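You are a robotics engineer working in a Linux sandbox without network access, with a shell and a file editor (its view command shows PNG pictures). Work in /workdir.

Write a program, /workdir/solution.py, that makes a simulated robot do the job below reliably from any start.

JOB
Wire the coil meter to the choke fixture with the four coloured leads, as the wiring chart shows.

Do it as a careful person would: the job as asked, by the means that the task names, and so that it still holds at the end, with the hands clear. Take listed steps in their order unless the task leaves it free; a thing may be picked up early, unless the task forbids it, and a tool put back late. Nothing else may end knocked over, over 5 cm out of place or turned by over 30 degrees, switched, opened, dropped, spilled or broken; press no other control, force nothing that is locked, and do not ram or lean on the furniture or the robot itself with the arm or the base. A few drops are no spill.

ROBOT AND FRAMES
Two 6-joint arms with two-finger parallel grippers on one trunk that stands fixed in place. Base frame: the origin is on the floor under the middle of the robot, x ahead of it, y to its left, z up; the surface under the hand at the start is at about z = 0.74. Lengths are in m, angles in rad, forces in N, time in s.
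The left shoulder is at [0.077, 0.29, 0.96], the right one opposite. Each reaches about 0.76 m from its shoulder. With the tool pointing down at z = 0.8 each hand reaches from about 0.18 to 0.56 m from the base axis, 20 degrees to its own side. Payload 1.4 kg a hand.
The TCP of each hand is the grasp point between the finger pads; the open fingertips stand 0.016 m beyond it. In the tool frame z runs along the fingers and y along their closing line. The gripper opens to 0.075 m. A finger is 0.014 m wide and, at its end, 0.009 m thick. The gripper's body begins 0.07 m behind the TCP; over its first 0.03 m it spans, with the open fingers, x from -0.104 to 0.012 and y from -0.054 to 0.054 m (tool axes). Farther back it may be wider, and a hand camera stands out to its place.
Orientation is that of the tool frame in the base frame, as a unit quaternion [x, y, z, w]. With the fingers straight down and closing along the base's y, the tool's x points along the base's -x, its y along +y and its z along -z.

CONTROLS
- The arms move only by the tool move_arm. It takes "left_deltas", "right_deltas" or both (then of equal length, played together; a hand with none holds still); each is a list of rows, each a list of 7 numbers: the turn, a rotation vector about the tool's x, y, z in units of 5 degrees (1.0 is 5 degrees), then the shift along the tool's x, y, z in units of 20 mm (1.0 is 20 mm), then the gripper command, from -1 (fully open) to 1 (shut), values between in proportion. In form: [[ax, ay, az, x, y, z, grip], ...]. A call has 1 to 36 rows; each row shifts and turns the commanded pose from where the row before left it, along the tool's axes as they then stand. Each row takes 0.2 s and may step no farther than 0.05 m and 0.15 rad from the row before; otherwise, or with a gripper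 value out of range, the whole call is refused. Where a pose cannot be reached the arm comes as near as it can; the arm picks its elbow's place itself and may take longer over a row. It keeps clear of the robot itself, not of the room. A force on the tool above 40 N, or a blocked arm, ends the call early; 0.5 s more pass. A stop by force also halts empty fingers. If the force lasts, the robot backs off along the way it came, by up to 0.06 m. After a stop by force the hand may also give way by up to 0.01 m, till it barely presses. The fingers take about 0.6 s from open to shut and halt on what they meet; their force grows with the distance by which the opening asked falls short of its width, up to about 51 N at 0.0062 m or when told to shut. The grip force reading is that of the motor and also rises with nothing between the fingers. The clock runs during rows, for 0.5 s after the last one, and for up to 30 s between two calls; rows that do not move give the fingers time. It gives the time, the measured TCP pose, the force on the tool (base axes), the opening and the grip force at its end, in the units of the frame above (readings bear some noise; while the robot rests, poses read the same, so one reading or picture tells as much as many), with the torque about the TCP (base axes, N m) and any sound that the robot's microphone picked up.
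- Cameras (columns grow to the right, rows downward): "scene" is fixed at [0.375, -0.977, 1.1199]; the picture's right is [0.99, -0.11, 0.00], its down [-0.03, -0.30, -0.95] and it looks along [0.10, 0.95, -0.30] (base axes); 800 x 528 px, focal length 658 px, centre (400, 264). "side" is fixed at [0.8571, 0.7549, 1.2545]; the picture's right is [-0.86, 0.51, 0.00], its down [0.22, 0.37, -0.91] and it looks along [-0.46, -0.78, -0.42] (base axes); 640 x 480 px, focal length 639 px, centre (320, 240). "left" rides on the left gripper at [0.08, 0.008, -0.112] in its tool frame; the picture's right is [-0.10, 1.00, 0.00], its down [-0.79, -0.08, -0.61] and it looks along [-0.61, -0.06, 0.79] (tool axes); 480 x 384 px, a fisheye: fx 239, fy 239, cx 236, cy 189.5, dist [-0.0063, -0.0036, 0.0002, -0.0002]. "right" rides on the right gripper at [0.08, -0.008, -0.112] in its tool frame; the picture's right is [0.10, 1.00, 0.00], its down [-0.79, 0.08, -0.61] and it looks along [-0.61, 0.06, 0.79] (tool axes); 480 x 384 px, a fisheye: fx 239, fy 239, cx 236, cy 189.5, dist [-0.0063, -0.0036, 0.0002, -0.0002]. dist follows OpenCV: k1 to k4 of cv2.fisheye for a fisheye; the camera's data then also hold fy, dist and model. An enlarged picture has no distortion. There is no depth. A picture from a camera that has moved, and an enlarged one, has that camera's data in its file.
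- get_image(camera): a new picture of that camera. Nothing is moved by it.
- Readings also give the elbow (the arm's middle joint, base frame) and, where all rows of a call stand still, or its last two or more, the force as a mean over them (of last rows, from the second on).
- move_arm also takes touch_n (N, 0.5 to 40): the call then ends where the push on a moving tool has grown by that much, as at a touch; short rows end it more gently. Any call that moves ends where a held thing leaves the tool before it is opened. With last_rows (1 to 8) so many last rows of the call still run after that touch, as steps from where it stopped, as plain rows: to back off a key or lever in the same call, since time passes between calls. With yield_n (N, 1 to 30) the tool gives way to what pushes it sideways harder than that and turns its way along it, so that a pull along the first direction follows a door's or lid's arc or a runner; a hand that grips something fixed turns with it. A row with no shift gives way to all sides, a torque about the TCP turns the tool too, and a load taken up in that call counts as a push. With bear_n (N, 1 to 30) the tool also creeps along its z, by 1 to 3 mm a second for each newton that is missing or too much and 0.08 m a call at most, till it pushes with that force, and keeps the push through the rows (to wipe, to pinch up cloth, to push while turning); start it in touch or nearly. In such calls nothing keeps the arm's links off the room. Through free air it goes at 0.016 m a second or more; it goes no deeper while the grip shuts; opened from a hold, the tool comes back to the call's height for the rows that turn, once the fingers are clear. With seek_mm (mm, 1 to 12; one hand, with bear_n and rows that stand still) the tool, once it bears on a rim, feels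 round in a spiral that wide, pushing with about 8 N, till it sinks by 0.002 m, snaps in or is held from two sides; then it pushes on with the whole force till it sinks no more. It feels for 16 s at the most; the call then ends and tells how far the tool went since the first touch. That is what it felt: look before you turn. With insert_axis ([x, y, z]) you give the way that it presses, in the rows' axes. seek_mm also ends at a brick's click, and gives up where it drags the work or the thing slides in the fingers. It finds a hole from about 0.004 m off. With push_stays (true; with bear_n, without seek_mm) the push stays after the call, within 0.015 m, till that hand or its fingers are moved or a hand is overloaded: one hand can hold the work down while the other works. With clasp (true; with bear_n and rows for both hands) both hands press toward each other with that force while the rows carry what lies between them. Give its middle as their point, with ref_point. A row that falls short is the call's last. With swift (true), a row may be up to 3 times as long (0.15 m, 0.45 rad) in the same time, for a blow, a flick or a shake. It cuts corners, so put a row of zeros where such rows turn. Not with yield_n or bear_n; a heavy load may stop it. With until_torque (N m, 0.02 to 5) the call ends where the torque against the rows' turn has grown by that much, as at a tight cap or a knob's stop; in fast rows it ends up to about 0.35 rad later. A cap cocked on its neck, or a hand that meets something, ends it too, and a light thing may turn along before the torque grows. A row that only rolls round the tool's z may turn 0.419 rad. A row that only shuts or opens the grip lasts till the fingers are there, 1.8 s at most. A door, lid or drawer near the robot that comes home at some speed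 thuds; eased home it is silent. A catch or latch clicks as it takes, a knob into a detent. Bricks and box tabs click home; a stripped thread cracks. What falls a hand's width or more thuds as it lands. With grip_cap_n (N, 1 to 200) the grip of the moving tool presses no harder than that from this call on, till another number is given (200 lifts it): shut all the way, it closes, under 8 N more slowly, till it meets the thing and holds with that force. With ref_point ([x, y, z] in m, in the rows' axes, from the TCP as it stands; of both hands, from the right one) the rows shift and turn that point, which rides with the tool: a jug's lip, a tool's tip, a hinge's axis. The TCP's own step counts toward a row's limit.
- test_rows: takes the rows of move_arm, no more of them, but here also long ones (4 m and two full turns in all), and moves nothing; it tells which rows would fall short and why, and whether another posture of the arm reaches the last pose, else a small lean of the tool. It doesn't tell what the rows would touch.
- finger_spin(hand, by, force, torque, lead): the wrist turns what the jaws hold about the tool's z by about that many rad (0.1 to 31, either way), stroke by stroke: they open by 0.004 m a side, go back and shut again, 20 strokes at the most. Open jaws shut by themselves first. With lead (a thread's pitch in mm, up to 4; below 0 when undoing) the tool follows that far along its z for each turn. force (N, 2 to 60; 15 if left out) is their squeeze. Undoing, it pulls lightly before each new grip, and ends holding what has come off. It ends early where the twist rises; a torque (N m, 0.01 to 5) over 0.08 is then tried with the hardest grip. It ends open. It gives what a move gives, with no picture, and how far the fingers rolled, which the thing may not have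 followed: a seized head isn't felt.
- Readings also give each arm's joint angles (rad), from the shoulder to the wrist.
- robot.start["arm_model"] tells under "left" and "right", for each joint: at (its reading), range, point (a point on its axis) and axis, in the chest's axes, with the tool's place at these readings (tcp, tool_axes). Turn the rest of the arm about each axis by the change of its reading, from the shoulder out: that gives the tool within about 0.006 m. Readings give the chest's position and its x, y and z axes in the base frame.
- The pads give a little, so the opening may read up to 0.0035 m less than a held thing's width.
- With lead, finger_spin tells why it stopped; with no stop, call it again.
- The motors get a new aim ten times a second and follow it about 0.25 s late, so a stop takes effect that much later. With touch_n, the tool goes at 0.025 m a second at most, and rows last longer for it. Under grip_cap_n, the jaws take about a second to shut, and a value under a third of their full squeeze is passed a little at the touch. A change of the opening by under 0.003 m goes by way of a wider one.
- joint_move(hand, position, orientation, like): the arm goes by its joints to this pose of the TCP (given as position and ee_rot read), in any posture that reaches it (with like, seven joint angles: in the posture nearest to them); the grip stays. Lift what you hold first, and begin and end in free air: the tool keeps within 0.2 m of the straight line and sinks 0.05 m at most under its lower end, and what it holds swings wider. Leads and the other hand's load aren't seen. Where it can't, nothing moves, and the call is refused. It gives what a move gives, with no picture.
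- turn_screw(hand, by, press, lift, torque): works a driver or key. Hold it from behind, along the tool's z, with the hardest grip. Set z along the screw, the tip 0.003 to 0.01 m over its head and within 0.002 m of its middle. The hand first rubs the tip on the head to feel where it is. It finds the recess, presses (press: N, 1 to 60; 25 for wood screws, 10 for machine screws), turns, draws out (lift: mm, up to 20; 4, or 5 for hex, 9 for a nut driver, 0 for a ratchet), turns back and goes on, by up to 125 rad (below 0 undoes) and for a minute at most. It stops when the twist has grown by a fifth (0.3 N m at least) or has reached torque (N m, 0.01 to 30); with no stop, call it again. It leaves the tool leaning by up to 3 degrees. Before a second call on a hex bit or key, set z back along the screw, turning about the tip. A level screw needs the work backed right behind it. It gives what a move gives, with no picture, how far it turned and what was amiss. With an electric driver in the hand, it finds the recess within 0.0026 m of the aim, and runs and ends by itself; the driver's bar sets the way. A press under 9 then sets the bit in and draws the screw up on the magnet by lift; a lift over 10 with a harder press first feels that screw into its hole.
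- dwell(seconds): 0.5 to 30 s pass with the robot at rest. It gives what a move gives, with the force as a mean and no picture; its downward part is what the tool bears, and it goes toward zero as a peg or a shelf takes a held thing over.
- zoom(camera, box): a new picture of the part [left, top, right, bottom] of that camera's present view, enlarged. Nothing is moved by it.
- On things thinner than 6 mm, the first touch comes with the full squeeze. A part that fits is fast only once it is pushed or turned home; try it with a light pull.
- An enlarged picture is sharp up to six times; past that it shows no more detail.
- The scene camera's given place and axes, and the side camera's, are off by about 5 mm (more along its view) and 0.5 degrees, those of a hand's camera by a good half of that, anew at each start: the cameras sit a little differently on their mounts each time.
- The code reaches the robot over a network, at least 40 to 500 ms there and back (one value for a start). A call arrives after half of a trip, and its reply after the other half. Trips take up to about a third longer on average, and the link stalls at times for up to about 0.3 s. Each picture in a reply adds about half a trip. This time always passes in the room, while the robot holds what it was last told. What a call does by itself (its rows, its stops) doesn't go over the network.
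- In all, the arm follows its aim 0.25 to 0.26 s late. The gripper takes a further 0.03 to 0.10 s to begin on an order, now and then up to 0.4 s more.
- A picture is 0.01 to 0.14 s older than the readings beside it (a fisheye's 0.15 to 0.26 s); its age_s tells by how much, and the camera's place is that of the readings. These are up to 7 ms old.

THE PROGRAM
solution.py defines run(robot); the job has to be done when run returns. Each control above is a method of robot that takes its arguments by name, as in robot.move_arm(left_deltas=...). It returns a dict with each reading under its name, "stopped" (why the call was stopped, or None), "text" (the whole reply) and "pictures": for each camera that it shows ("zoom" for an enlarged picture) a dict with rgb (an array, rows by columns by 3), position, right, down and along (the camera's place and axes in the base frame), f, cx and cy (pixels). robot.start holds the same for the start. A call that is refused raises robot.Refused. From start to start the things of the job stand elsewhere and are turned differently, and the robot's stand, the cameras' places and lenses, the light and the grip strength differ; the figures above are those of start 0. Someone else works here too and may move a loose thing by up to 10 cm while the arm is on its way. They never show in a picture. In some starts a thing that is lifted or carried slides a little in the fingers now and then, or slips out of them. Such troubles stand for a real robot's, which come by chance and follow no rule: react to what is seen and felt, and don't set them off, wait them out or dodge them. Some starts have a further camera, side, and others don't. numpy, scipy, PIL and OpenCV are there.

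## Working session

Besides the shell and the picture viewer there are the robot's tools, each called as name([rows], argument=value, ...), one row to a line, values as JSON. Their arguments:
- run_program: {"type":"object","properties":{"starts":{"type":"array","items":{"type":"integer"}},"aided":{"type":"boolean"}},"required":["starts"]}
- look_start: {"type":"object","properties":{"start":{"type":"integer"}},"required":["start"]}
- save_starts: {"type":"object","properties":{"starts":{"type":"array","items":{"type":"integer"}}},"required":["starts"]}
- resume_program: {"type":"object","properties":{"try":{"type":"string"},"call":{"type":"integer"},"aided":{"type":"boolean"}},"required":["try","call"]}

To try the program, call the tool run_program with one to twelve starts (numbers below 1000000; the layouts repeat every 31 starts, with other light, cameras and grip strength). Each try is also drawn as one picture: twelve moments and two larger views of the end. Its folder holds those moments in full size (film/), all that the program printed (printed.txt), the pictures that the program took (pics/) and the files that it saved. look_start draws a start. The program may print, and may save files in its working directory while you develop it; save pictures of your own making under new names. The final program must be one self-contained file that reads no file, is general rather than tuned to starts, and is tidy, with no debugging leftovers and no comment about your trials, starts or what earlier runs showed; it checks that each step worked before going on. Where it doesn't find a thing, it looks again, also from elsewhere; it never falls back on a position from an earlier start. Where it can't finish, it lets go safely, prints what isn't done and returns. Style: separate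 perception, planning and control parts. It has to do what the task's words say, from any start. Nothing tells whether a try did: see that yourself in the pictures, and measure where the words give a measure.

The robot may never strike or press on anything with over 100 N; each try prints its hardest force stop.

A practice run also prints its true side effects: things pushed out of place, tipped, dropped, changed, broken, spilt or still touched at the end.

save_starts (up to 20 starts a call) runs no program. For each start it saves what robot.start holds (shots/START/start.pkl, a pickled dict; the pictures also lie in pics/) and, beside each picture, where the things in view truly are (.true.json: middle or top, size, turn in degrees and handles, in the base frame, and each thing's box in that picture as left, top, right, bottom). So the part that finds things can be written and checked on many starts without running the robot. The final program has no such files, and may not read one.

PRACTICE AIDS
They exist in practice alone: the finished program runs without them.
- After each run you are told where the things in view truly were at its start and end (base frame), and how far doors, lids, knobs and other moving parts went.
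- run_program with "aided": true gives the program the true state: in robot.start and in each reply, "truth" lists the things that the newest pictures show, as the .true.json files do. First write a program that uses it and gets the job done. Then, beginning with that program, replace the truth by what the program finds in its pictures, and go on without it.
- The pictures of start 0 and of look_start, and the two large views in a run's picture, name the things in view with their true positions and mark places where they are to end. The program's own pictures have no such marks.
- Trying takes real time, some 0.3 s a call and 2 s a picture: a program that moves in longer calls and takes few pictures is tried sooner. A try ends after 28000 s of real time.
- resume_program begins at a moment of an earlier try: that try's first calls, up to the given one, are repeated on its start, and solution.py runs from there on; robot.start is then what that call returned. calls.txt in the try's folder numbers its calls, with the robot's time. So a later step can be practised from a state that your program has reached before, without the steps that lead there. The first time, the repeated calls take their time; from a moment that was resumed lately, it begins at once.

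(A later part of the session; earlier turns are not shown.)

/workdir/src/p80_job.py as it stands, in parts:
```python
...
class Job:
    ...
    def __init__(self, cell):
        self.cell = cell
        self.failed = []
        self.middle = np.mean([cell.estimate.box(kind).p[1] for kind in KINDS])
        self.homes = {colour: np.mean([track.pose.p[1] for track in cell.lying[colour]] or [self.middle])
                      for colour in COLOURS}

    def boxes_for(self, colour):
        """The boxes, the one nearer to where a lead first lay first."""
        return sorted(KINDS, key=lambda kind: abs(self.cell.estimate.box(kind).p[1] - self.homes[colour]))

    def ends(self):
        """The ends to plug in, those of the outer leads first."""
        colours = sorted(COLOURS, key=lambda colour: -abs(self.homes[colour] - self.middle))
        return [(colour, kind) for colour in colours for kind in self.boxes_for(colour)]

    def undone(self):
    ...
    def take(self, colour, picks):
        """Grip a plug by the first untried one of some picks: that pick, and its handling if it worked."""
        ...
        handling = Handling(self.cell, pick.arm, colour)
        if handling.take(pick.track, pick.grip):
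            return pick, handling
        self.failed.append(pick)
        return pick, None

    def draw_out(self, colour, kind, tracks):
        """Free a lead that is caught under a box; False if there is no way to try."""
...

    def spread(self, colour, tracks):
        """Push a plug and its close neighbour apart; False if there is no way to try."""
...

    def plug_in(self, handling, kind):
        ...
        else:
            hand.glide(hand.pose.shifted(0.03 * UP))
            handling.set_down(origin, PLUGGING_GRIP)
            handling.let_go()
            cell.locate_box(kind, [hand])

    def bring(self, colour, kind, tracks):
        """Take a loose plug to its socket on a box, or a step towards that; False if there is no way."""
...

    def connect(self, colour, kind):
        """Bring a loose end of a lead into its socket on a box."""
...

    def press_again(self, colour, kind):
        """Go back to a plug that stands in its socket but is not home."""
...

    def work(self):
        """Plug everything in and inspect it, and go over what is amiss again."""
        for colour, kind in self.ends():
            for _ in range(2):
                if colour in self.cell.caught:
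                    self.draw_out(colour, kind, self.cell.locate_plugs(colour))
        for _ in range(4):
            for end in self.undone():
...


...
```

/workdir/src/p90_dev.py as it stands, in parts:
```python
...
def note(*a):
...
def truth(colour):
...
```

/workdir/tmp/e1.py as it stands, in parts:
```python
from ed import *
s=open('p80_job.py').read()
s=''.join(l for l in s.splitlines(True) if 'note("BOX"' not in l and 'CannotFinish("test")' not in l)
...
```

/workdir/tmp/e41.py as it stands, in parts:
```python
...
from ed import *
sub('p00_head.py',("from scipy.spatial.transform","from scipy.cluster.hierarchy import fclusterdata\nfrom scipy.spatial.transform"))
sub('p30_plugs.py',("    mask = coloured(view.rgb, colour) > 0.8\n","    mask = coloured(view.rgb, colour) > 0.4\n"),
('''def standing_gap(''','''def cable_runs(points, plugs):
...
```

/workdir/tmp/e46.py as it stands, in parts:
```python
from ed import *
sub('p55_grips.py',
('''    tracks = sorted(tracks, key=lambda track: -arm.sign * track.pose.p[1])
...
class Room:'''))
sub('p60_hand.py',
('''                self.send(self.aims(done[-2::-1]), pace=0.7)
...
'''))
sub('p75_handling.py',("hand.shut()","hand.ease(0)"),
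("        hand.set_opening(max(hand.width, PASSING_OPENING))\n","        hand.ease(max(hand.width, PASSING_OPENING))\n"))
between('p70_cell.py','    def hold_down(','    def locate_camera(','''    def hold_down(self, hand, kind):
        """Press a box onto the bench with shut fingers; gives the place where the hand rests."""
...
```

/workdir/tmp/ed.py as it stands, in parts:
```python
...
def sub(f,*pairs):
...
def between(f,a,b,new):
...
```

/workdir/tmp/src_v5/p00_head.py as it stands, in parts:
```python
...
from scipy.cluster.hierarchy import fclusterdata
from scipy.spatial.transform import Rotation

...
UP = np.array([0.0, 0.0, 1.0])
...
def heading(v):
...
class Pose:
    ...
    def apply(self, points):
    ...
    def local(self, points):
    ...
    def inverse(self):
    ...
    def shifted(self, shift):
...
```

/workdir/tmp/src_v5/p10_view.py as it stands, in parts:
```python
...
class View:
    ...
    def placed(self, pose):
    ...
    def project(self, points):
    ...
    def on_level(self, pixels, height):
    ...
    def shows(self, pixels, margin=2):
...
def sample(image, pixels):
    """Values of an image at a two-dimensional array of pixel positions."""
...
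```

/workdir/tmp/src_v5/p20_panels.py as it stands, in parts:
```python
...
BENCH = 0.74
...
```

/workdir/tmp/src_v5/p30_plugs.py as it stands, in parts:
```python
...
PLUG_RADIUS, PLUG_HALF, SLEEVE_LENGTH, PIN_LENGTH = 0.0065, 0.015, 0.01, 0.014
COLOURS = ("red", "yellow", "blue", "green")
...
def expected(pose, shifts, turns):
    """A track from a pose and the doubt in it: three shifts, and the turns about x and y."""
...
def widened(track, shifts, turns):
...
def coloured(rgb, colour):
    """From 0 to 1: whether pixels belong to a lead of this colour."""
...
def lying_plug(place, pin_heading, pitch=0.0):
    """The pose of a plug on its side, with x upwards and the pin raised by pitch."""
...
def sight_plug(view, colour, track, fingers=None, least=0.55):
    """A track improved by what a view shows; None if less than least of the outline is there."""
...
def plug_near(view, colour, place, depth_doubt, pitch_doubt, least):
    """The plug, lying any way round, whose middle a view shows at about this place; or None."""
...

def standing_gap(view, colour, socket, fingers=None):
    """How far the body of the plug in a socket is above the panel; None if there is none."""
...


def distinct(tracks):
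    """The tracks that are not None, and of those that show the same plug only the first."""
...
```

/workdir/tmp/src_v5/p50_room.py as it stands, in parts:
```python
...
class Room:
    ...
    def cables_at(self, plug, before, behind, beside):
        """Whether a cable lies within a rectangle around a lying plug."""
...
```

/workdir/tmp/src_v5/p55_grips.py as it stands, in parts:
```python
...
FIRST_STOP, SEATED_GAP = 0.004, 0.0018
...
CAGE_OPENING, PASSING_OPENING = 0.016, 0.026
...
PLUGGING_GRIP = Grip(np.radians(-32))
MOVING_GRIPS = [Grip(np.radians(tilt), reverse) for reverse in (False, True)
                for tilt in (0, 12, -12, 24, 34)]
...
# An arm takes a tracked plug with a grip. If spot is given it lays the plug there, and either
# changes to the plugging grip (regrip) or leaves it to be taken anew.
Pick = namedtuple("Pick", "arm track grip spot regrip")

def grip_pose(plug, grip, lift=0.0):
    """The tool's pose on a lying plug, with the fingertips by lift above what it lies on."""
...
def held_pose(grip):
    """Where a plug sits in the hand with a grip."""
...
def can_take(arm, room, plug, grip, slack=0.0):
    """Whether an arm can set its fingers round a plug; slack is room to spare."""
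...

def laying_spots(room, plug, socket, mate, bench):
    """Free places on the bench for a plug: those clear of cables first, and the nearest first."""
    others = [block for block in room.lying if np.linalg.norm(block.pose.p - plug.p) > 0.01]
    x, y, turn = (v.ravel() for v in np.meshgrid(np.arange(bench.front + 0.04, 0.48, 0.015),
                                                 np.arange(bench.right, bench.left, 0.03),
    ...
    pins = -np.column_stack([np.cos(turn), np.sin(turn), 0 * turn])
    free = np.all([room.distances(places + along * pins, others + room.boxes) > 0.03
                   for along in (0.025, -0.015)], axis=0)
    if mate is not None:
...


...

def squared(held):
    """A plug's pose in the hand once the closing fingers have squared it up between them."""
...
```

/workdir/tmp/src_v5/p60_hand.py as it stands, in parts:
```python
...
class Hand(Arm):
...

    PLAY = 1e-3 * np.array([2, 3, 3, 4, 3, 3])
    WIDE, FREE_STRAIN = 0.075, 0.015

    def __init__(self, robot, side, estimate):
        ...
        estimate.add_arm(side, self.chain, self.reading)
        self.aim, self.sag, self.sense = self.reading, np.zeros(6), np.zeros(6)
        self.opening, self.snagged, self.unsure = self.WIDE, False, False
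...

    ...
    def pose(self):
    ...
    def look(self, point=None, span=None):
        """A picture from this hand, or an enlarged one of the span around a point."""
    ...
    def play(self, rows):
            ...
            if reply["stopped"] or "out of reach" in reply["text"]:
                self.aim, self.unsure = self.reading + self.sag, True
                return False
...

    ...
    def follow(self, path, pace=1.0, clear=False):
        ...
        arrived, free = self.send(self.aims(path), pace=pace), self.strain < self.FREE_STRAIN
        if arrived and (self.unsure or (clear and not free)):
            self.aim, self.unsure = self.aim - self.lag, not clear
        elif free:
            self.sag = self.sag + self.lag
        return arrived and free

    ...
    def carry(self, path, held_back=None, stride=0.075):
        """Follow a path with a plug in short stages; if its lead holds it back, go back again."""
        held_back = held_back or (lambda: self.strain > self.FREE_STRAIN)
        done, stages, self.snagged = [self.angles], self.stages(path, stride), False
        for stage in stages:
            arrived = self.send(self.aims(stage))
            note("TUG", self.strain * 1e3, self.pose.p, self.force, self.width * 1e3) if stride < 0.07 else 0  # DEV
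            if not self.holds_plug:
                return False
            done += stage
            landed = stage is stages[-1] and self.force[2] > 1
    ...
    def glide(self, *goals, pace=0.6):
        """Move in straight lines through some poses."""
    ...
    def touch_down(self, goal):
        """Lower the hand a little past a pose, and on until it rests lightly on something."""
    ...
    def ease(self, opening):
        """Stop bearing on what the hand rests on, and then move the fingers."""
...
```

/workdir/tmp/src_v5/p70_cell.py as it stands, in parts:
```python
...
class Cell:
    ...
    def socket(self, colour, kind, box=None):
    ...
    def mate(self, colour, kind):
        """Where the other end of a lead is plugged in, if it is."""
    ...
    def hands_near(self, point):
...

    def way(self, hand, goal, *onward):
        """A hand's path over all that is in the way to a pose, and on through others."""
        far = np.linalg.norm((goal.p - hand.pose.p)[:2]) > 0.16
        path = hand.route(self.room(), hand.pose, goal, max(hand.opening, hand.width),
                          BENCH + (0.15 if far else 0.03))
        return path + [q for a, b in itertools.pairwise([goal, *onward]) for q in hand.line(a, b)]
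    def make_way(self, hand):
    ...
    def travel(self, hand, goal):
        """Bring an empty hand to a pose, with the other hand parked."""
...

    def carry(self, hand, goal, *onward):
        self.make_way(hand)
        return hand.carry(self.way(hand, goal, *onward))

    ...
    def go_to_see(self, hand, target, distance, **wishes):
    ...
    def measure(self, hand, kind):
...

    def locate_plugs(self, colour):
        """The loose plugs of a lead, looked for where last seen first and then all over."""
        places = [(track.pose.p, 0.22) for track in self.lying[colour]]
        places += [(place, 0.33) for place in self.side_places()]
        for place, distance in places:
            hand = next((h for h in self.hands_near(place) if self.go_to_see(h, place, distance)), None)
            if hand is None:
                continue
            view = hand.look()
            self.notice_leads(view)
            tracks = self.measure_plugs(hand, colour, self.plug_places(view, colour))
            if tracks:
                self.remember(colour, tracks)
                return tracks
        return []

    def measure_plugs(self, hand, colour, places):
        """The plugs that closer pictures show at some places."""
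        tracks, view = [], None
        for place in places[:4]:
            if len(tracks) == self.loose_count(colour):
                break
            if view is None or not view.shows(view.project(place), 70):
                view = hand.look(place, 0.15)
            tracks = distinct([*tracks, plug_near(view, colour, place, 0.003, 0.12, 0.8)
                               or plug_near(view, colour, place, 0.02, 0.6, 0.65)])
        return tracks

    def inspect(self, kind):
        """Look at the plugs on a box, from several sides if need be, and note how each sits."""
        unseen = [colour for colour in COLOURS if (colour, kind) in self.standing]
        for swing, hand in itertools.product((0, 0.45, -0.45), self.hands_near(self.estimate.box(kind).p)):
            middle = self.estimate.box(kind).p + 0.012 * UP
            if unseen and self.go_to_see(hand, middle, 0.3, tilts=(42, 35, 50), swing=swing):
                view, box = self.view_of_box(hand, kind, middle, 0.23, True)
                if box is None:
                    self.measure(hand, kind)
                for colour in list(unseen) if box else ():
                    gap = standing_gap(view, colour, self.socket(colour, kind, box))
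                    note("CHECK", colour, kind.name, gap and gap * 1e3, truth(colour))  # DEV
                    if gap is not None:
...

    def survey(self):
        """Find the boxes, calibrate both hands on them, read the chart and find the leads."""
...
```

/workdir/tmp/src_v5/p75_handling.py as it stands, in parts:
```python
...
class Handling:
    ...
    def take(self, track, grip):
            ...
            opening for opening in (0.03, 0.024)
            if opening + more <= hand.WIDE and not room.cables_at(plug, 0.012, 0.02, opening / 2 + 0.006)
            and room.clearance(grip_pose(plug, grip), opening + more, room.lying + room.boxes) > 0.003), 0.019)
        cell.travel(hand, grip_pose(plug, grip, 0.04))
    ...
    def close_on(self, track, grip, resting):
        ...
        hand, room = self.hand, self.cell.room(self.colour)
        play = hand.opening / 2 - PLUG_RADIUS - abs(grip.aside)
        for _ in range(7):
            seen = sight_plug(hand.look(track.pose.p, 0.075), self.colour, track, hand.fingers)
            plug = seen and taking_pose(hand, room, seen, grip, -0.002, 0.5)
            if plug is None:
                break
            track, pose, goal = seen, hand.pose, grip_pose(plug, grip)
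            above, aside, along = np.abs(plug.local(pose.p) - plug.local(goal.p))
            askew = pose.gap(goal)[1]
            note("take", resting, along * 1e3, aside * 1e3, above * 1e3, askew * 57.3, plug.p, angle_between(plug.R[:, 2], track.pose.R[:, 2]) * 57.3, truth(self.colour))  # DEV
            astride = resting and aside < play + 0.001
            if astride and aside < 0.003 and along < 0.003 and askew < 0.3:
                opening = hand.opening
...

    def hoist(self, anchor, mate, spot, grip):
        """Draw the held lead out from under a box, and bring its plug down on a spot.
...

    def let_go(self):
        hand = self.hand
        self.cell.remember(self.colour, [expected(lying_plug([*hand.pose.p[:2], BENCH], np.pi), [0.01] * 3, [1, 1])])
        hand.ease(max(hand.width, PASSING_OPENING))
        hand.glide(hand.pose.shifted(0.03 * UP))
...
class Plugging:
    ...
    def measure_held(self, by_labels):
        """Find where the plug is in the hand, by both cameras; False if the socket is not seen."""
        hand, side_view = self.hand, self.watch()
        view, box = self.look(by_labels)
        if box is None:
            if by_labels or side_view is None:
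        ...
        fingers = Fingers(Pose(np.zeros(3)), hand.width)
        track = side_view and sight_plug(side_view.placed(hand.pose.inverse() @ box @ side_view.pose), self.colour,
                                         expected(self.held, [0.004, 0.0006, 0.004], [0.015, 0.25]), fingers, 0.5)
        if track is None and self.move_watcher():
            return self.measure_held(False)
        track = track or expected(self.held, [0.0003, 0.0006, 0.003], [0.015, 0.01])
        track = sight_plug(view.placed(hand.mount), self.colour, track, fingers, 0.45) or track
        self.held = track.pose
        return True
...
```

View /workdir/tmp/a.png

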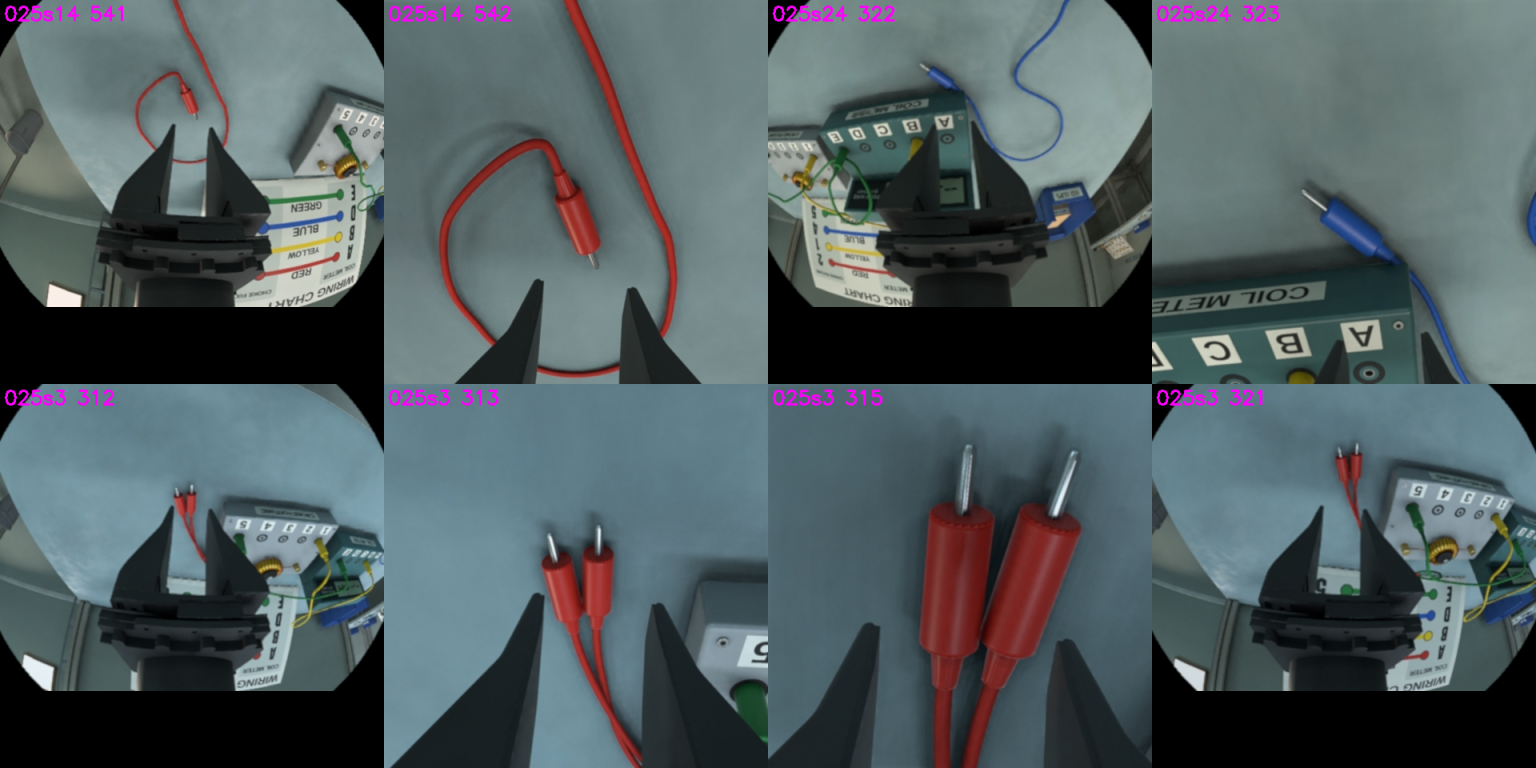

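```bash
cd /workdir/tmp; cat > e2.py <<'E'
from ed import *
sub('p00_head.py',('from scipy.spatial.transform import Rotation','from scipy.sparse.csgraph import dijkstra\nfrom scipy.spatial.distance import cdist\nfrom scipy.spatial.transform import Rotation'))
sub('p30_plugs.py',('def standing_gap(','''def cable_holds(points, end):
    """Where a cable lies straight and alone, posed like a plug pointing to its end, and how far that is."""
    points = points[np.linalg.norm(points - end, axis=1) < 0.22]
    if not len(points):
        return
    apart = cdist(points, points)
    ways = dijkstra(apart * (apart < 0.013), indices=np.linalg.norm(points - end, axis=1).argmin())
    for way in np.arange(0.06, 0.2, 0.015):
        k = np.abs(ways - way).argmin()
        around = apart[k] < 0.02
        if abs(ways[k] - way) < 0.005 and around.sum() > 7 and np.ptp(ways[around]) < 0.06:
            middle = points[around].mean(axis=0)
            hold = lying_plug(middle + PLUG_RADIUS * UP, heading(ways[around] @ (middle - points[around])))
            if np.abs(hold.local(points[around])[:, 1]).max() < 0.008:
                yield hold, way


def cable_at(view, colour, hold):
    """A hold on a cable, shifted sideways to where a close view shows the cable; or None."""
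    points = view.on_level(np.argwhere(coloured(view.rgb, colour) > 0.5)[:, ::-1], BENCH + 0.003)
    _, aside, along = hold.local(points).T
    aside = aside[(np.abs(aside) < 0.02) & (np.abs(along) < 0.008)]
    return hold.shifted(np.median(aside) * hold.R[:, 1]) if len(aside) > 20 else None


def leads_beside(view, plug, opening):
    """Whether fingers with this opening would come down on some lead beside a plug."""
    across = np.outer([-1, 1], opening / 2 + np.array([0, 0.002, 0.004])).ravel()
    places = np.stack(np.meshgrid([-0.003], across, np.linspace(-0.018, 0.008, 9)), axis=-1)
    rgb = sample(view.rgb, view.project(plug.apply(places[:, 0])))
    return max(coloured(rgb, colour).max() for colour in COLOURS) > 0.6


def standing_gap('''))
sub('p55_grips.py',
('def laying_spots(room, plug, socket, mate, bench):','def laying_spots(room, plug, socket, mate, bench, margin=0.03):'),
('np.arange(bench.front + 0.04, 0.48, 0.015)','np.arange(bench.front + 0.01 + margin, 0.48, 0.015)'),
('others + room.boxes) > 0.03\n','others + room.boxes) > margin\n'),
('def squared(held):','''def dragging_picks(arms, room, holds, socket, mate, bench):
    """Ways to take a lead by its cable and lay its plug in the open, each with the cable's length between."""
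    for (hold, length), arm, grip in itertools.product(holds, arms, MOVING_GRIPS):
        if can_take(arm, room, hold, grip, 0.004) and not room.cables_at(hold, 0.015, 0.015, 0.018):
            places = (spot.shifted(-length * spot.R[:, 2])
                      for spot in itertools.islice(laying_spots(room, hold, socket, mate, bench, 0.06), 600))
            place = next((place for place in places if can_take(arm, room, place, grip, 0.01)), None)
            if place:
                yield Pick(arm, expected(hold, [0] * 3, [0, 0]), grip, place, False, length)


def squared(held):'''),
('''leaves it to be taken anew.
Pick = namedtuple("Pick", "arm track grip spot regrip")''','''leaves it to be taken anew. With a length it takes
# the cable instead, that far behind the plug.
Pick = namedtuple("Pick", "arm track grip spot regrip length", defaults=(0.0,))'''))
sub('p55_grips.py',(', each with the cable\'s length between."""','."""'))
sub('p60_hand.py',
('WIDE, FREE_STRAIN = 0.075, 0.015','WIDE, FREE_STRAIN, SNAG_STRAIN = 0.075, 0.015, 0.024'),
('self.aim, self.sag, self.sense = self.reading, np.zeros(6), np.zeros(6)','self.aim, self.sag, self.free_sag, self.sense = self.reading, *np.zeros((3, 6))'),
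('self.aim, self.unsure = self.reading + self.sag, True','self.aim, self.sag, self.unsure = self.reading + self.free_sag, self.free_sag, True'),
('''        if arrived and (self.unsure or (clear and not free)):
            self.aim, self.unsure = self.aim - self.lag, not clear
        elif free:
            self.sag = self.sag + self.lag
''','''        if arrived and self.unsure:
            self.aim, self.unsure = self.aim - self.lag, not clear
        elif arrived and clear:
            self.sag = self.free_sag = self.sag + self.lag
        elif free:
            self.sag = self.sag + self.lag
'''),
('"""Follow a path with a plug in short stages; if its lead holds it back, go back again."""','"""Follow a path with a lead in short stages; if it holds the hand back, go back again."""'),
('(lambda: self.strain > self.FREE_STRAIN)','(lambda: self.strain > self.SNAG_STRAIN)'),
('''        for stage in stages:
            arrived''','''        gripped = self.width
        for stage in stages:
            arrived'''),
('''            if not self.holds_plug:
                return False
            done''','''            if self.width < 0.7 * gripped:
                return False
            done'''))
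sub('p70_cell.py',
('''    def way(self, hand, goal, *onward):
        """A hand's path over all that is in the way to a pose, and on through others."""''','''    def way(self, hand, goal, *onward, height=0.03):
        """A hand's path over all that is in the way to a pose, and on through others."""'''),
('BENCH + (0.15 if far else 0.03))','BENCH + max(height, 0.15 * far))'),
('''    def carry(self, hand, goal, *onward):
        self.make_way(hand)
        return hand.carry(self.way(hand, goal, *onward))''','''    def carry(self, hand, goal, *onward, height=0.03):
        self.make_way(hand)
        return hand.carry(self.way(hand, goal, *onward, height=height))'''))
between('p70_cell.py','    def locate_plugs(','    def survey(','''    def locate_plugs(self, colour):
        """Look for the loose plugs of a lead, where last seen first and then all over.

        Gives those found so far each time that there are more, until all are found.
        """
        known, found = [track.pose.p for track in self.lying[colour]], []
        around = sorted(self.side_places(), key=lambda place: sum(np.linalg.norm(place - p) for p in known))
        for place, distance in [(place, 0.22) for place in known] + [(place, 0.33) for place in around]:
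            if len(found) >= self.loose_count(colour):
                return
            hand = next((h for h in self.hands_near(place) if self.go_to_see(h, place, distance)), None)
            if hand is None:
                continue
            view = hand.look()
            self.notice_leads(view)
            tracks = self.measure_plugs(hand, colour, self.plug_places(view, colour), found)
            if len(tracks) > len(found):
                found = tracks
                self.remember(colour, found)
                yield found

    def measure_plugs(self, hand, colour, places, tracks):
        """Some plugs, and those that closer pictures show at some places or right beside them."""
        def beside_first():
            return [track.pose.apply([0, aside, 0]) for track in tracks[:1] for aside in (-0.016, 0.016)]

        view = None
        for place in places[:4]:
            if len(tracks) < self.loose_count(colour):
                if view is None or not view.shows(view.project(place), 70):
                    view = hand.look(place, 0.15)
                tracks = distinct([*tracks, plug_near(view, colour, place, 0.003, 0.12, 0.8)
                                   or plug_near(view, colour, place, 0.02, 0.6, 0.65)])
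        for place in beside_first() if view and len(tracks) < self.loose_count(colour) else ():
            tracks = distinct([*tracks, plug_near(view, colour, place, 0.003, 0.12, 0.65)])
        return tracks[:self.loose_count(colour)]

    def inspect(self, kind):
        """Look at the plugs on a box, from several sides if need be, and note how each sits."""
        gaps = {colour: np.inf for colour in COLOURS if (colour, kind) in self.standing}
        for swing, hand in itertools.product((0, 0.45, -0.45), self.hands_near(self.estimate.box(kind).p)):
            middle = self.estimate.box(kind).p + 0.012 * UP
            doubtful = [colour for colour, gap in gaps.items() if gap > SEATED_GAP]
            if doubtful and self.go_to_see(hand, middle, 0.3, tilts=(42, 35, 50), swing=swing):
                view, box = self.view_of_box(hand, kind, middle, 0.23, True)
                if box is None:
                    self.measure(hand, kind)
                for colour in doubtful if box else ():
                    gap = standing_gap(view, colour, self.socket(colour, kind, box))
                    note("CHECK", colour, kind.name, gap and gap * 1e3, truth(colour))  # DEV
                    if gap is not None:
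                        gaps[colour] = min(gaps[colour], gap)
        for colour, gap in gaps.items():
            self.standing[colour, kind] = gap
            if np.isinf(gap):
                del self.standing[colour, kind]

''')
sub('p75_handling.py',
('''            if opening + more <= hand.WIDE and not room.cables_at(plug, 0.012, 0.02, opening / 2 + 0.006)
            and room''','''            if opening + more <= hand.WIDE
            and room'''),
('''        play = hand.opening / 2 - PLUG_RADIUS - abs(grip.aside)
        for _ in range(7):
            seen = sight_plug(hand.look(track.pose.p, 0.075), self.colour, track, hand.fingers)
''','''        for step in range(7):
            view = hand.look(track.pose.p, 0.075)
            seen = sight_plug(view, self.colour, track, hand.fingers)
'''),
('''            track, pose, goal = seen, hand.pose, grip_pose(plug, grip)
''','''            track, pose, goal = seen, hand.pose, grip_pose(plug, grip)
            while not (step or resting or grip.aside) and hand.opening > 0.02 and leads_beside(view, plug, hand.opening):
                hand.opening -= 0.0055
            play = hand.opening / 2 - PLUG_RADIUS - abs(grip.aside)
'''),
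('along < 0.003 and askew < 0.3','along < 0.003 + 0.001 * step and askew < 0.3'),
('    def hoist(self,','''    def take_cable(self, hold, grip):
        """Grip the cable where it lies on the bench; False if that failed."""
        hand = self.hand
        hand.opening = PASSING_OPENING
        self.cell.travel(hand, grip_pose(hold, grip, 0.04))
        for _ in range(2):
            hold = cable_at(hand.look(hold.p, 0.09), self.colour, hold)
            if hold is None or not hand.glide(grip_pose(hold, grip, 0.016)):
                return False
        hand.touch_down(grip_pose(hold, grip))
        hand.ease(0)
        note("CABLE", hold.p, hand.pose.p, hand.width * 1e3)  # DEV
        if hand.width < 0.002:
            self.let_go()
        return hand.opening == 0

    def drag(self, place, grip, length):
        """Lift the held cable until its plug hangs, and lay it down backwards so that the plug trails."""
        tool = grip_pose(place, grip, 0.004)
        self.cell.carry(self.hand, tool.shifted(length * (UP + 0.6 * place.R[:, 2])), tool, height=length + 0.03)
        self.let_go(length)

    def hoist(self,'''),
('''    def let_go(self):
        hand = self.hand
        self.cell.remember(self.colour, [expected(lying_plug([*hand.pose.p[:2], BENCH], np.pi), [0.01] * 3, [1, 1])])
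''','''    def let_go(self, length=0.0):
        """Open the fingers and lift them off; the plug should be this far from them towards the robot."""
        hand = self.hand
        place = hand.pose.p * [1, 1, 0] + [-0.7 * length, 0, BENCH]
        self.cell.remember(self.colour, [expected(lying_plug(place, np.pi), [0.01] * 3, [1, 1])])
'''),
('''        track = side_view and sight_plug(side_view.placed(hand.pose.inverse() @ box @ side_view.pose), self.colour,
                                         expected(self.held, [0.004, 0.0006, 0.004], [0.015, 0.25]), fingers, 0.5)
''','''        track = side_view and sight_plug(side_view.placed(hand.pose.inverse() @ box @ side_view.pose), self.colour,
                                         expected(self.held, [0.004, 0.0006, 0.004], [0.015, 0.25]), fingers, 0.5)
'''),
('''        track = sight_plug(view.placed(hand.mount), self.colour, track, fingers, 0.45) or track
''','''        if held_pose(PLUGGING_GRIP).local(track.pose.p)[0] < -0.003:
            track = widened(track, [0, 0.001, 0], [0.06, 0])
        track = sight_plug(view.placed(hand.mount), self.colour, track, fingers, 0.45) or track
'''),
('''"""Find where the plug is in the hand, by both cameras; False if the socket is not seen."""''','''"""Find where the plug is in the hand, by both cameras; False if the socket is not seen.

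        A plug that is held by the very fingertips need not be square between them.
        """'''))
sub('p80_job.py',
('''        """The ends to plug in, those of the outer leads first."""
        colours = sorted(COLOURS, key=lambda colour: -abs(self.homes[colour] - self.middle))
        return [(colour, kind) for colour in colours for kind in self.boxes_for(colour)]
''','''        return [(colour, kind) for colour in self.order for kind in self.boxes_for(colour)]
'''),
('''                      for colour in COLOURS}

''','''                      for colour in COLOURS}
        self.order = sorted(COLOURS, key=self.rank)

    def rank(self, colour):
        """Free leads go from the outside in, and leave room for caught ones, whose side goes first."""
        aside = self.homes[colour] - self.middle
        side_waits = not any(aside * (self.homes[other] - self.middle) > 0 for other in self.cell.caught)
        return (side_waits, 1, abs(aside)) if colour in self.cell.caught else (side_waits, 0, -abs(aside))

'''),
('''        if handling.take(pick.track, pick.grip):
            return pick, handling
        self.failed.append(pick)
''','''        if handling.take_cable(pick.track.pose, pick.grip) if pick.length else handling.take(pick.track, pick.grip):
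            self.misses = 0
            return pick, handling
        self.failed.append(pick)
        self.misses += 1
'''),
('        self.failed = []\n','        self.failed, self.misses = [], 0\n'),
('''    def spread(self, colour, tracks):''','''    def drag(self, colour, kind, tracks):
        """Bring a plug that cannot be taken into the open by its cable; False if there is no way to try."""
        cell = self.cell
        for track in tracks or cell.lying[colour]:
            place = track.pose.apply([0, 0, -0.06])
            hand = next((h for h in cell.hands_near(place) if cell.go_to_see(h, place, 0.3)), None)
            if hand:
                hand.opening = hand.WIDE
                cell.notice_leads(hand.look())
            note("DRAG", colour, track.pose.p, [(h.p, w) for h, w in cable_holds(cell.cables[colour], track.pose.p)])  # DEV
            pick, handling = self.take(colour, dragging_picks(
                cell.hands_near(place), cell.room(colour), cable_holds(cell.cables[colour], track.pose.p),
                cell.socket(colour, kind), cell.mate(colour, kind), cell.bench))
            if handling:
                cell.forget(colour, track)
                handling.drag(pick.spot, pick.grip, pick.length)
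            if pick:
                return True
        return False

    def spread(self, colour, tracks):'''),
('''            hand.glide(hand.pose.shifted(0.03 * UP))
            handling.set_down(origin, PLUGGING_GRIP)
''','''            hand.glide(hand.pose.shifted(0.03 * UP))
            room = cell.room(colour)
            spots = laying_spots(room, origin, plugging.socket, cell.mate(colour, kind), cell.bench)
            handling.set_down(next((spot for spot in spots if can_take(hand, room, spot, PLUGGING_GRIP, 0.008)),
                                   origin), PLUGGING_GRIP)
'''))
between('p80_job.py','    def connect(','    def press_again(','''    def advance(self, colour, kind):
        """Do the next thing that brings a loose end nearer to its socket; False if there is nothing to try."""
        cell, tracks = self.cell, []
        for tracks in cell.locate_plugs(colour):
            note("END", colour, kind.name, len(tracks))  # DEV
            if self.misses < 2 and ((colour in cell.caught and self.draw_out(colour, kind, tracks))
                                    or self.bring(colour, kind, tracks)):
                return True
        self.misses = 0
        return (self.spread(colour, tracks) or (colour not in cell.caught and self.drag(colour, kind, tracks))
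                or (colour in cell.caught and self.draw_out(colour, kind, tracks)) or self.bring(colour, kind, tracks))

    def connect(self, colour, kind):
        """Bring a loose end of a lead into its socket on a box."""
        self.misses = 0
        for _ in range(12):
            if (colour, kind) in self.cell.standing or not self.advance(colour, kind):
                break
        note("NOPICK", colour, kind.name, truth(colour)) if (colour, kind) not in self.cell.standing else 0  # DEV

''')
between('p80_job.py','''        for colour, kind in self.ends():
            for _ in range(2):''','        for _ in range(4):','')
E
python e2.py && python build.py && sed -n 1,200p ../src/p80_job.py
```

```text
2447 lines


# ======================================================================
# Control: the job
# ======================================================================

class Job:
    """The steps of the job."""

    def __init__(self, cell):
        self.cell = cell
        self.failed, self.misses = [], 0
        self.middle = np.mean([cell.estimate.box(kind).p[1] for kind in KINDS])
        self.homes = {colour: np.mean([track.pose.p[1] for track in cell.lying[colour]] or [self.middle])
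                      for colour in COLOURS}
        self.order = sorted(COLOURS, key=self.rank)

    def rank(self, colour):
        """Free leads go from the outside in, and leave room for caught ones, whose side goes first."""
        aside = self.homes[colour] - self.middle
        side_waits = not any(aside * (self.homes[other] - self.middle) > 0 for other in self.cell.caught)
        return (side_waits, 1, abs(aside)) if colour in self.cell.caught else (side_waits, 0, -abs(aside))

    def boxes_for(self, colour):
        """The boxes, the one nearer to where a lead first lay first."""
        return sorted(KINDS, key=lambda kind: abs(self.cell.estimate.box(kind).p[1] - self.homes[colour]))

    def ends(self):
        return [(colour, kind) for colour in self.order for kind in self.boxes_for(colour)]

    def undone(self):
        return [end for end in self.ends() if self.cell.standing.get(end, 1) > SEATED_GAP]

    def untried(self, picks):
        """The first of some picks that has not failed before; or None."""
        return next((pick for pick in picks if not any(
            (pick.arm, pick.grip) == (old.arm, old.grip)
            and np.linalg.norm(pick.track.pose.p - old.track.pose.p) < 0.012 for old in self.failed)), None)

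    def take(self, colour, picks):
        """Grip a plug by the first untried one of some picks: that pick, and its handling if it worked."""
        pick = self.untried(picks)
        if pick is None:
            return None, None
        note("PICK", colour, pick.arm.side, pick.track.pose.p, pick.grip, pick.regrip, pick.spot and (pick.spot.p, heading(pick.spot.R[:, 2]) * 57.3), truth(colour))  # DEV
        handling = Handling(self.cell, pick.arm, colour)
        if handling.take_cable(pick.track.pose, pick.grip) if pick.length else handling.take(pick.track, pick.grip):
            self.misses = 0
            return pick, handling
        self.failed.append(pick)
        self.misses += 1
        return pick, None

    def draw_out(self, colour, kind, tracks):
        """Free a lead that is caught under a box; False if there is no way to try."""
        cell, anchor, mate = self.cell, self.cell.caught[colour], self.cell.mate(colour, kind)
        hand = cell.hands[0 if anchor[1] > self.middle else 1]
        note("DRAW", colour, anchor)  # DEV
        pick, handling = self.take(colour, hoisting_picks(hand, cell.room(colour), tracks, anchor, mate, cell.bench))
        if not pick or (handling and handling.hoist(anchor, mate, pick.spot, pick.grip)):
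            del cell.caught[colour]
        elif handling and hand.snagged:
            self.failed.append(pick)
        if handling:
            handling.let_go()
            cell.estimate.loosen()
            cell.locate_box(cell.box_near(anchor), [hand])
        return pick is not None

    def drag(self, colour, kind, tracks):
        """Bring a plug that cannot be taken into the open by its cable; False if there is no way to try."""
        cell = self.cell
        for track in tracks or cell.lying[colour]:
            place = track.pose.apply([0, 0, -0.06])
            hand = next((h for h in cell.hands_near(place) if cell.go_to_see(h, place, 0.3)), None)
            if hand:
                hand.opening = hand.WIDE
                cell.notice_leads(hand.look())
            note("DRAG", colour, track.pose.p, [(h.p, w) for h, w in cable_holds(cell.cables[colour], track.pose.p)])  # DEV
            pick, handling = self.take(colour, dragging_picks(
                cell.hands_near(place), cell.room(colour), cable_holds(cell.cables[colour], track.pose.p),
                cell.socket(colour, kind), cell.mate(colour, kind), cell.bench))
            if handling:
                cell.forget(colour, track)
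                handling.drag(pick.spot, pick.grip, pick.length)
            if pick:
                return True
        return False

    def spread(self, colour, tracks):
        """Push a plug and its close neighbour apart; False if there is no way to try."""
        note("SPREAD", colour)  # DEV
        pick, handling = self.take(colour, spreading_picks(self.cell.hands, self.cell.room(colour), tracks))
        if handling:
            handling.spread()
            handling.let_go()
        return pick is not None

    def plug_in(self, handling, kind):
        """Plug in a plug held with the plugging grip, or else put it back."""
        cell, hand, colour = self.cell, handling.hand, handling.colour
        plugging, origin = Plugging(cell, hand, colour, kind), levelled(hand.pose @ handling.held)
        if not (plugging.aim_for(handling.held) and cell.carry(hand, plugging.tool_over(0.035))):
            handling.let_go()
        elif plugging.stand():
            hand.set_opening(PASSING_OPENING)
            plugging.press_home()
        else:
            hand.glide(hand.pose.shifted(0.03 * UP))
            room = cell.room(colour)
            spots = laying_spots(room, origin, plugging.socket, cell.mate(colour, kind), cell.bench)
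            handling.set_down(next((spot for spot in spots if can_take(hand, room, spot, PLUGGING_GRIP, 0.008)),
                                   origin), PLUGGING_GRIP)
            handling.let_go()
            cell.locate_box(kind, [hand])

    def bring(self, colour, kind, tracks):
        """Take a loose plug to its socket on a box, or a step towards that; False if there is no way."""
        cell = self.cell
        room, box, socket = cell.room(colour), cell.estimate.box(kind), cell.socket(colour, kind)
        pluggers = [hand for hand in cell.hands if plugging_azimuth(hand, room, box, socket) is not None]
        pick, handling = self.take(colour, possible_picks(cell.hands, pluggers, room, tracks, socket,
                                                          cell.mate(colour, kind), cell.bench))
        if handling:
            pick.arm.snagged = False
            if pick.spot is not None and not (handling.set_down(pick.spot, pick.grip) and pick.regrip):
                handling.let_go()
            elif pick.spot is None or handling.regrip(pick.grip):
                self.plug_in(handling, kind)
            else:
                self.failed.append(pick._replace(track=expected(pick.spot, [0] * 3, [0, 0])))
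            if pick.arm.snagged:
                culprit = cell.estimate.box(cell.box_near(pick.track.pose.p))
                cell.caught[colour] = nearest_foot(culprit, pick.track.pose.apply([0, 0, -0.1]))
        return pick is not None

    def advance(self, colour, kind):
        """Do the next thing that brings a loose end nearer to its socket; False if there is nothing to try."""
        cell, tracks = self.cell, []
        for tracks in cell.locate_plugs(colour):
            note("END", colour, kind.name, len(tracks))  # DEV
            if self.misses < 2 and ((colour in cell.caught and self.draw_out(colour, kind, tracks))
                                    or self.bring(colour, kind, tracks)):
                return True
        self.misses = 0
        return (self.spread(colour, tracks) or (colour not in cell.caught and self.drag(colour, kind, tracks))
                or (colour in cell.caught and self.draw_out(colour, kind, tracks)) or self.bring(colour, kind, tracks))

    def connect(self, colour, kind):
        """Bring a loose end of a lead into its socket on a box."""
        self.misses = 0
        for _ in range(12):
            if (colour, kind) in self.cell.standing or not self.advance(colour, kind):
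                break
        note("NOPICK", colour, kind.name, truth(colour)) if (colour, kind) not in self.cell.standing else 0  # DEV

    def press_again(self, colour, kind):
        """Go back to a plug that stands in its socket but is not home."""
        cell = self.cell
        for hand in cell.hands_near(cell.socket(colour, kind)):
            plugging = Plugging(cell, hand, colour, kind)
            if plugging.aim_for(held_pose(PLUGGING_GRIP)):
                hand.opening = PASSING_OPENING
                cell.travel(hand, plugging.tool_over(0.01).shifted(-0.03 * bearing(plugging.azimuth)))
                if plugging.look(by_labels=True)[1] is not None:
                    return plugging.press_home()

    def work(self):
        """Plug everything in and inspect it, and go over what is amiss again."""
        for _ in range(4):
            for end in self.undone():
                if end in self.cell.standing:
                    self.press_again(*end)
                else:
                    self.connect(*end)
            for kind in KINDS:
                self.cell.inspect(kind)
            if not self.undone():
                return


def run(robot):
    robot = Recorder(robot)  # DEV
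    cell, job = Cell(robot), None
    try:
        cell.survey()
        job = Job(cell)
        job.work()
    except (CannotFinish, robot.Refused) as trouble:
        print("Stopped early:", trouble)
    for hand in cell.hands:
        if hand.opening == 0:
            hand.set_opening(PASSING_OPENING)
        if hand in cell.unparked:
            cell.park(hand)
    if job is None:
        print("Not done: no lead is plugged in.")
    for colour, kind in job.undone() if job else ():
        print(f"Not done: the {colour} lead is not home in socket "
              f"{kind.sockets[cell.wiring[colour][kind]]} of the {kind.name}.")
```

```bash
cd /workdir; wc -l src/*; ls runs | tail -12; cat tmp/build.py
```

```text
    98 src/p00_head.py
    63 src/p05_chain.py
   150 src/p10_view.py
   237 src/p20_panels.py
   307 src/p30_plugs.py
    83 src/p40_chart.py
    68 src/p45_estimate.py
   179 src/p50_room.py
   218 src/p55_grips.py
   212 src/p60_hand.py
   298 src/p70_cell.py
   280 src/p75_handling.py
   201 src/p80_job.py
    53 src/p90_dev.py
  2447 total
024_start14
024_start18
024_start20
024_start24
024_start4
024_start5
025_start0
025_start14
025_start2
025_start24
025_start3
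025_start6
import glob,sys,re
final='final' in sys.argv
s=''.join(open(f).read() for f in sorted(glob.glob('/workdir/src/p[0-8]*.py' if final else '/workdir/src/p*.py')))
if final: s=''.join(l for l in s.splitlines(True) if not l.rstrip().endswith('# DEV'))
compile(s,'solution.py','exec')
open('/workdir/solution.py','w').write(s); print(len(s.splitlines()),'lines')
```

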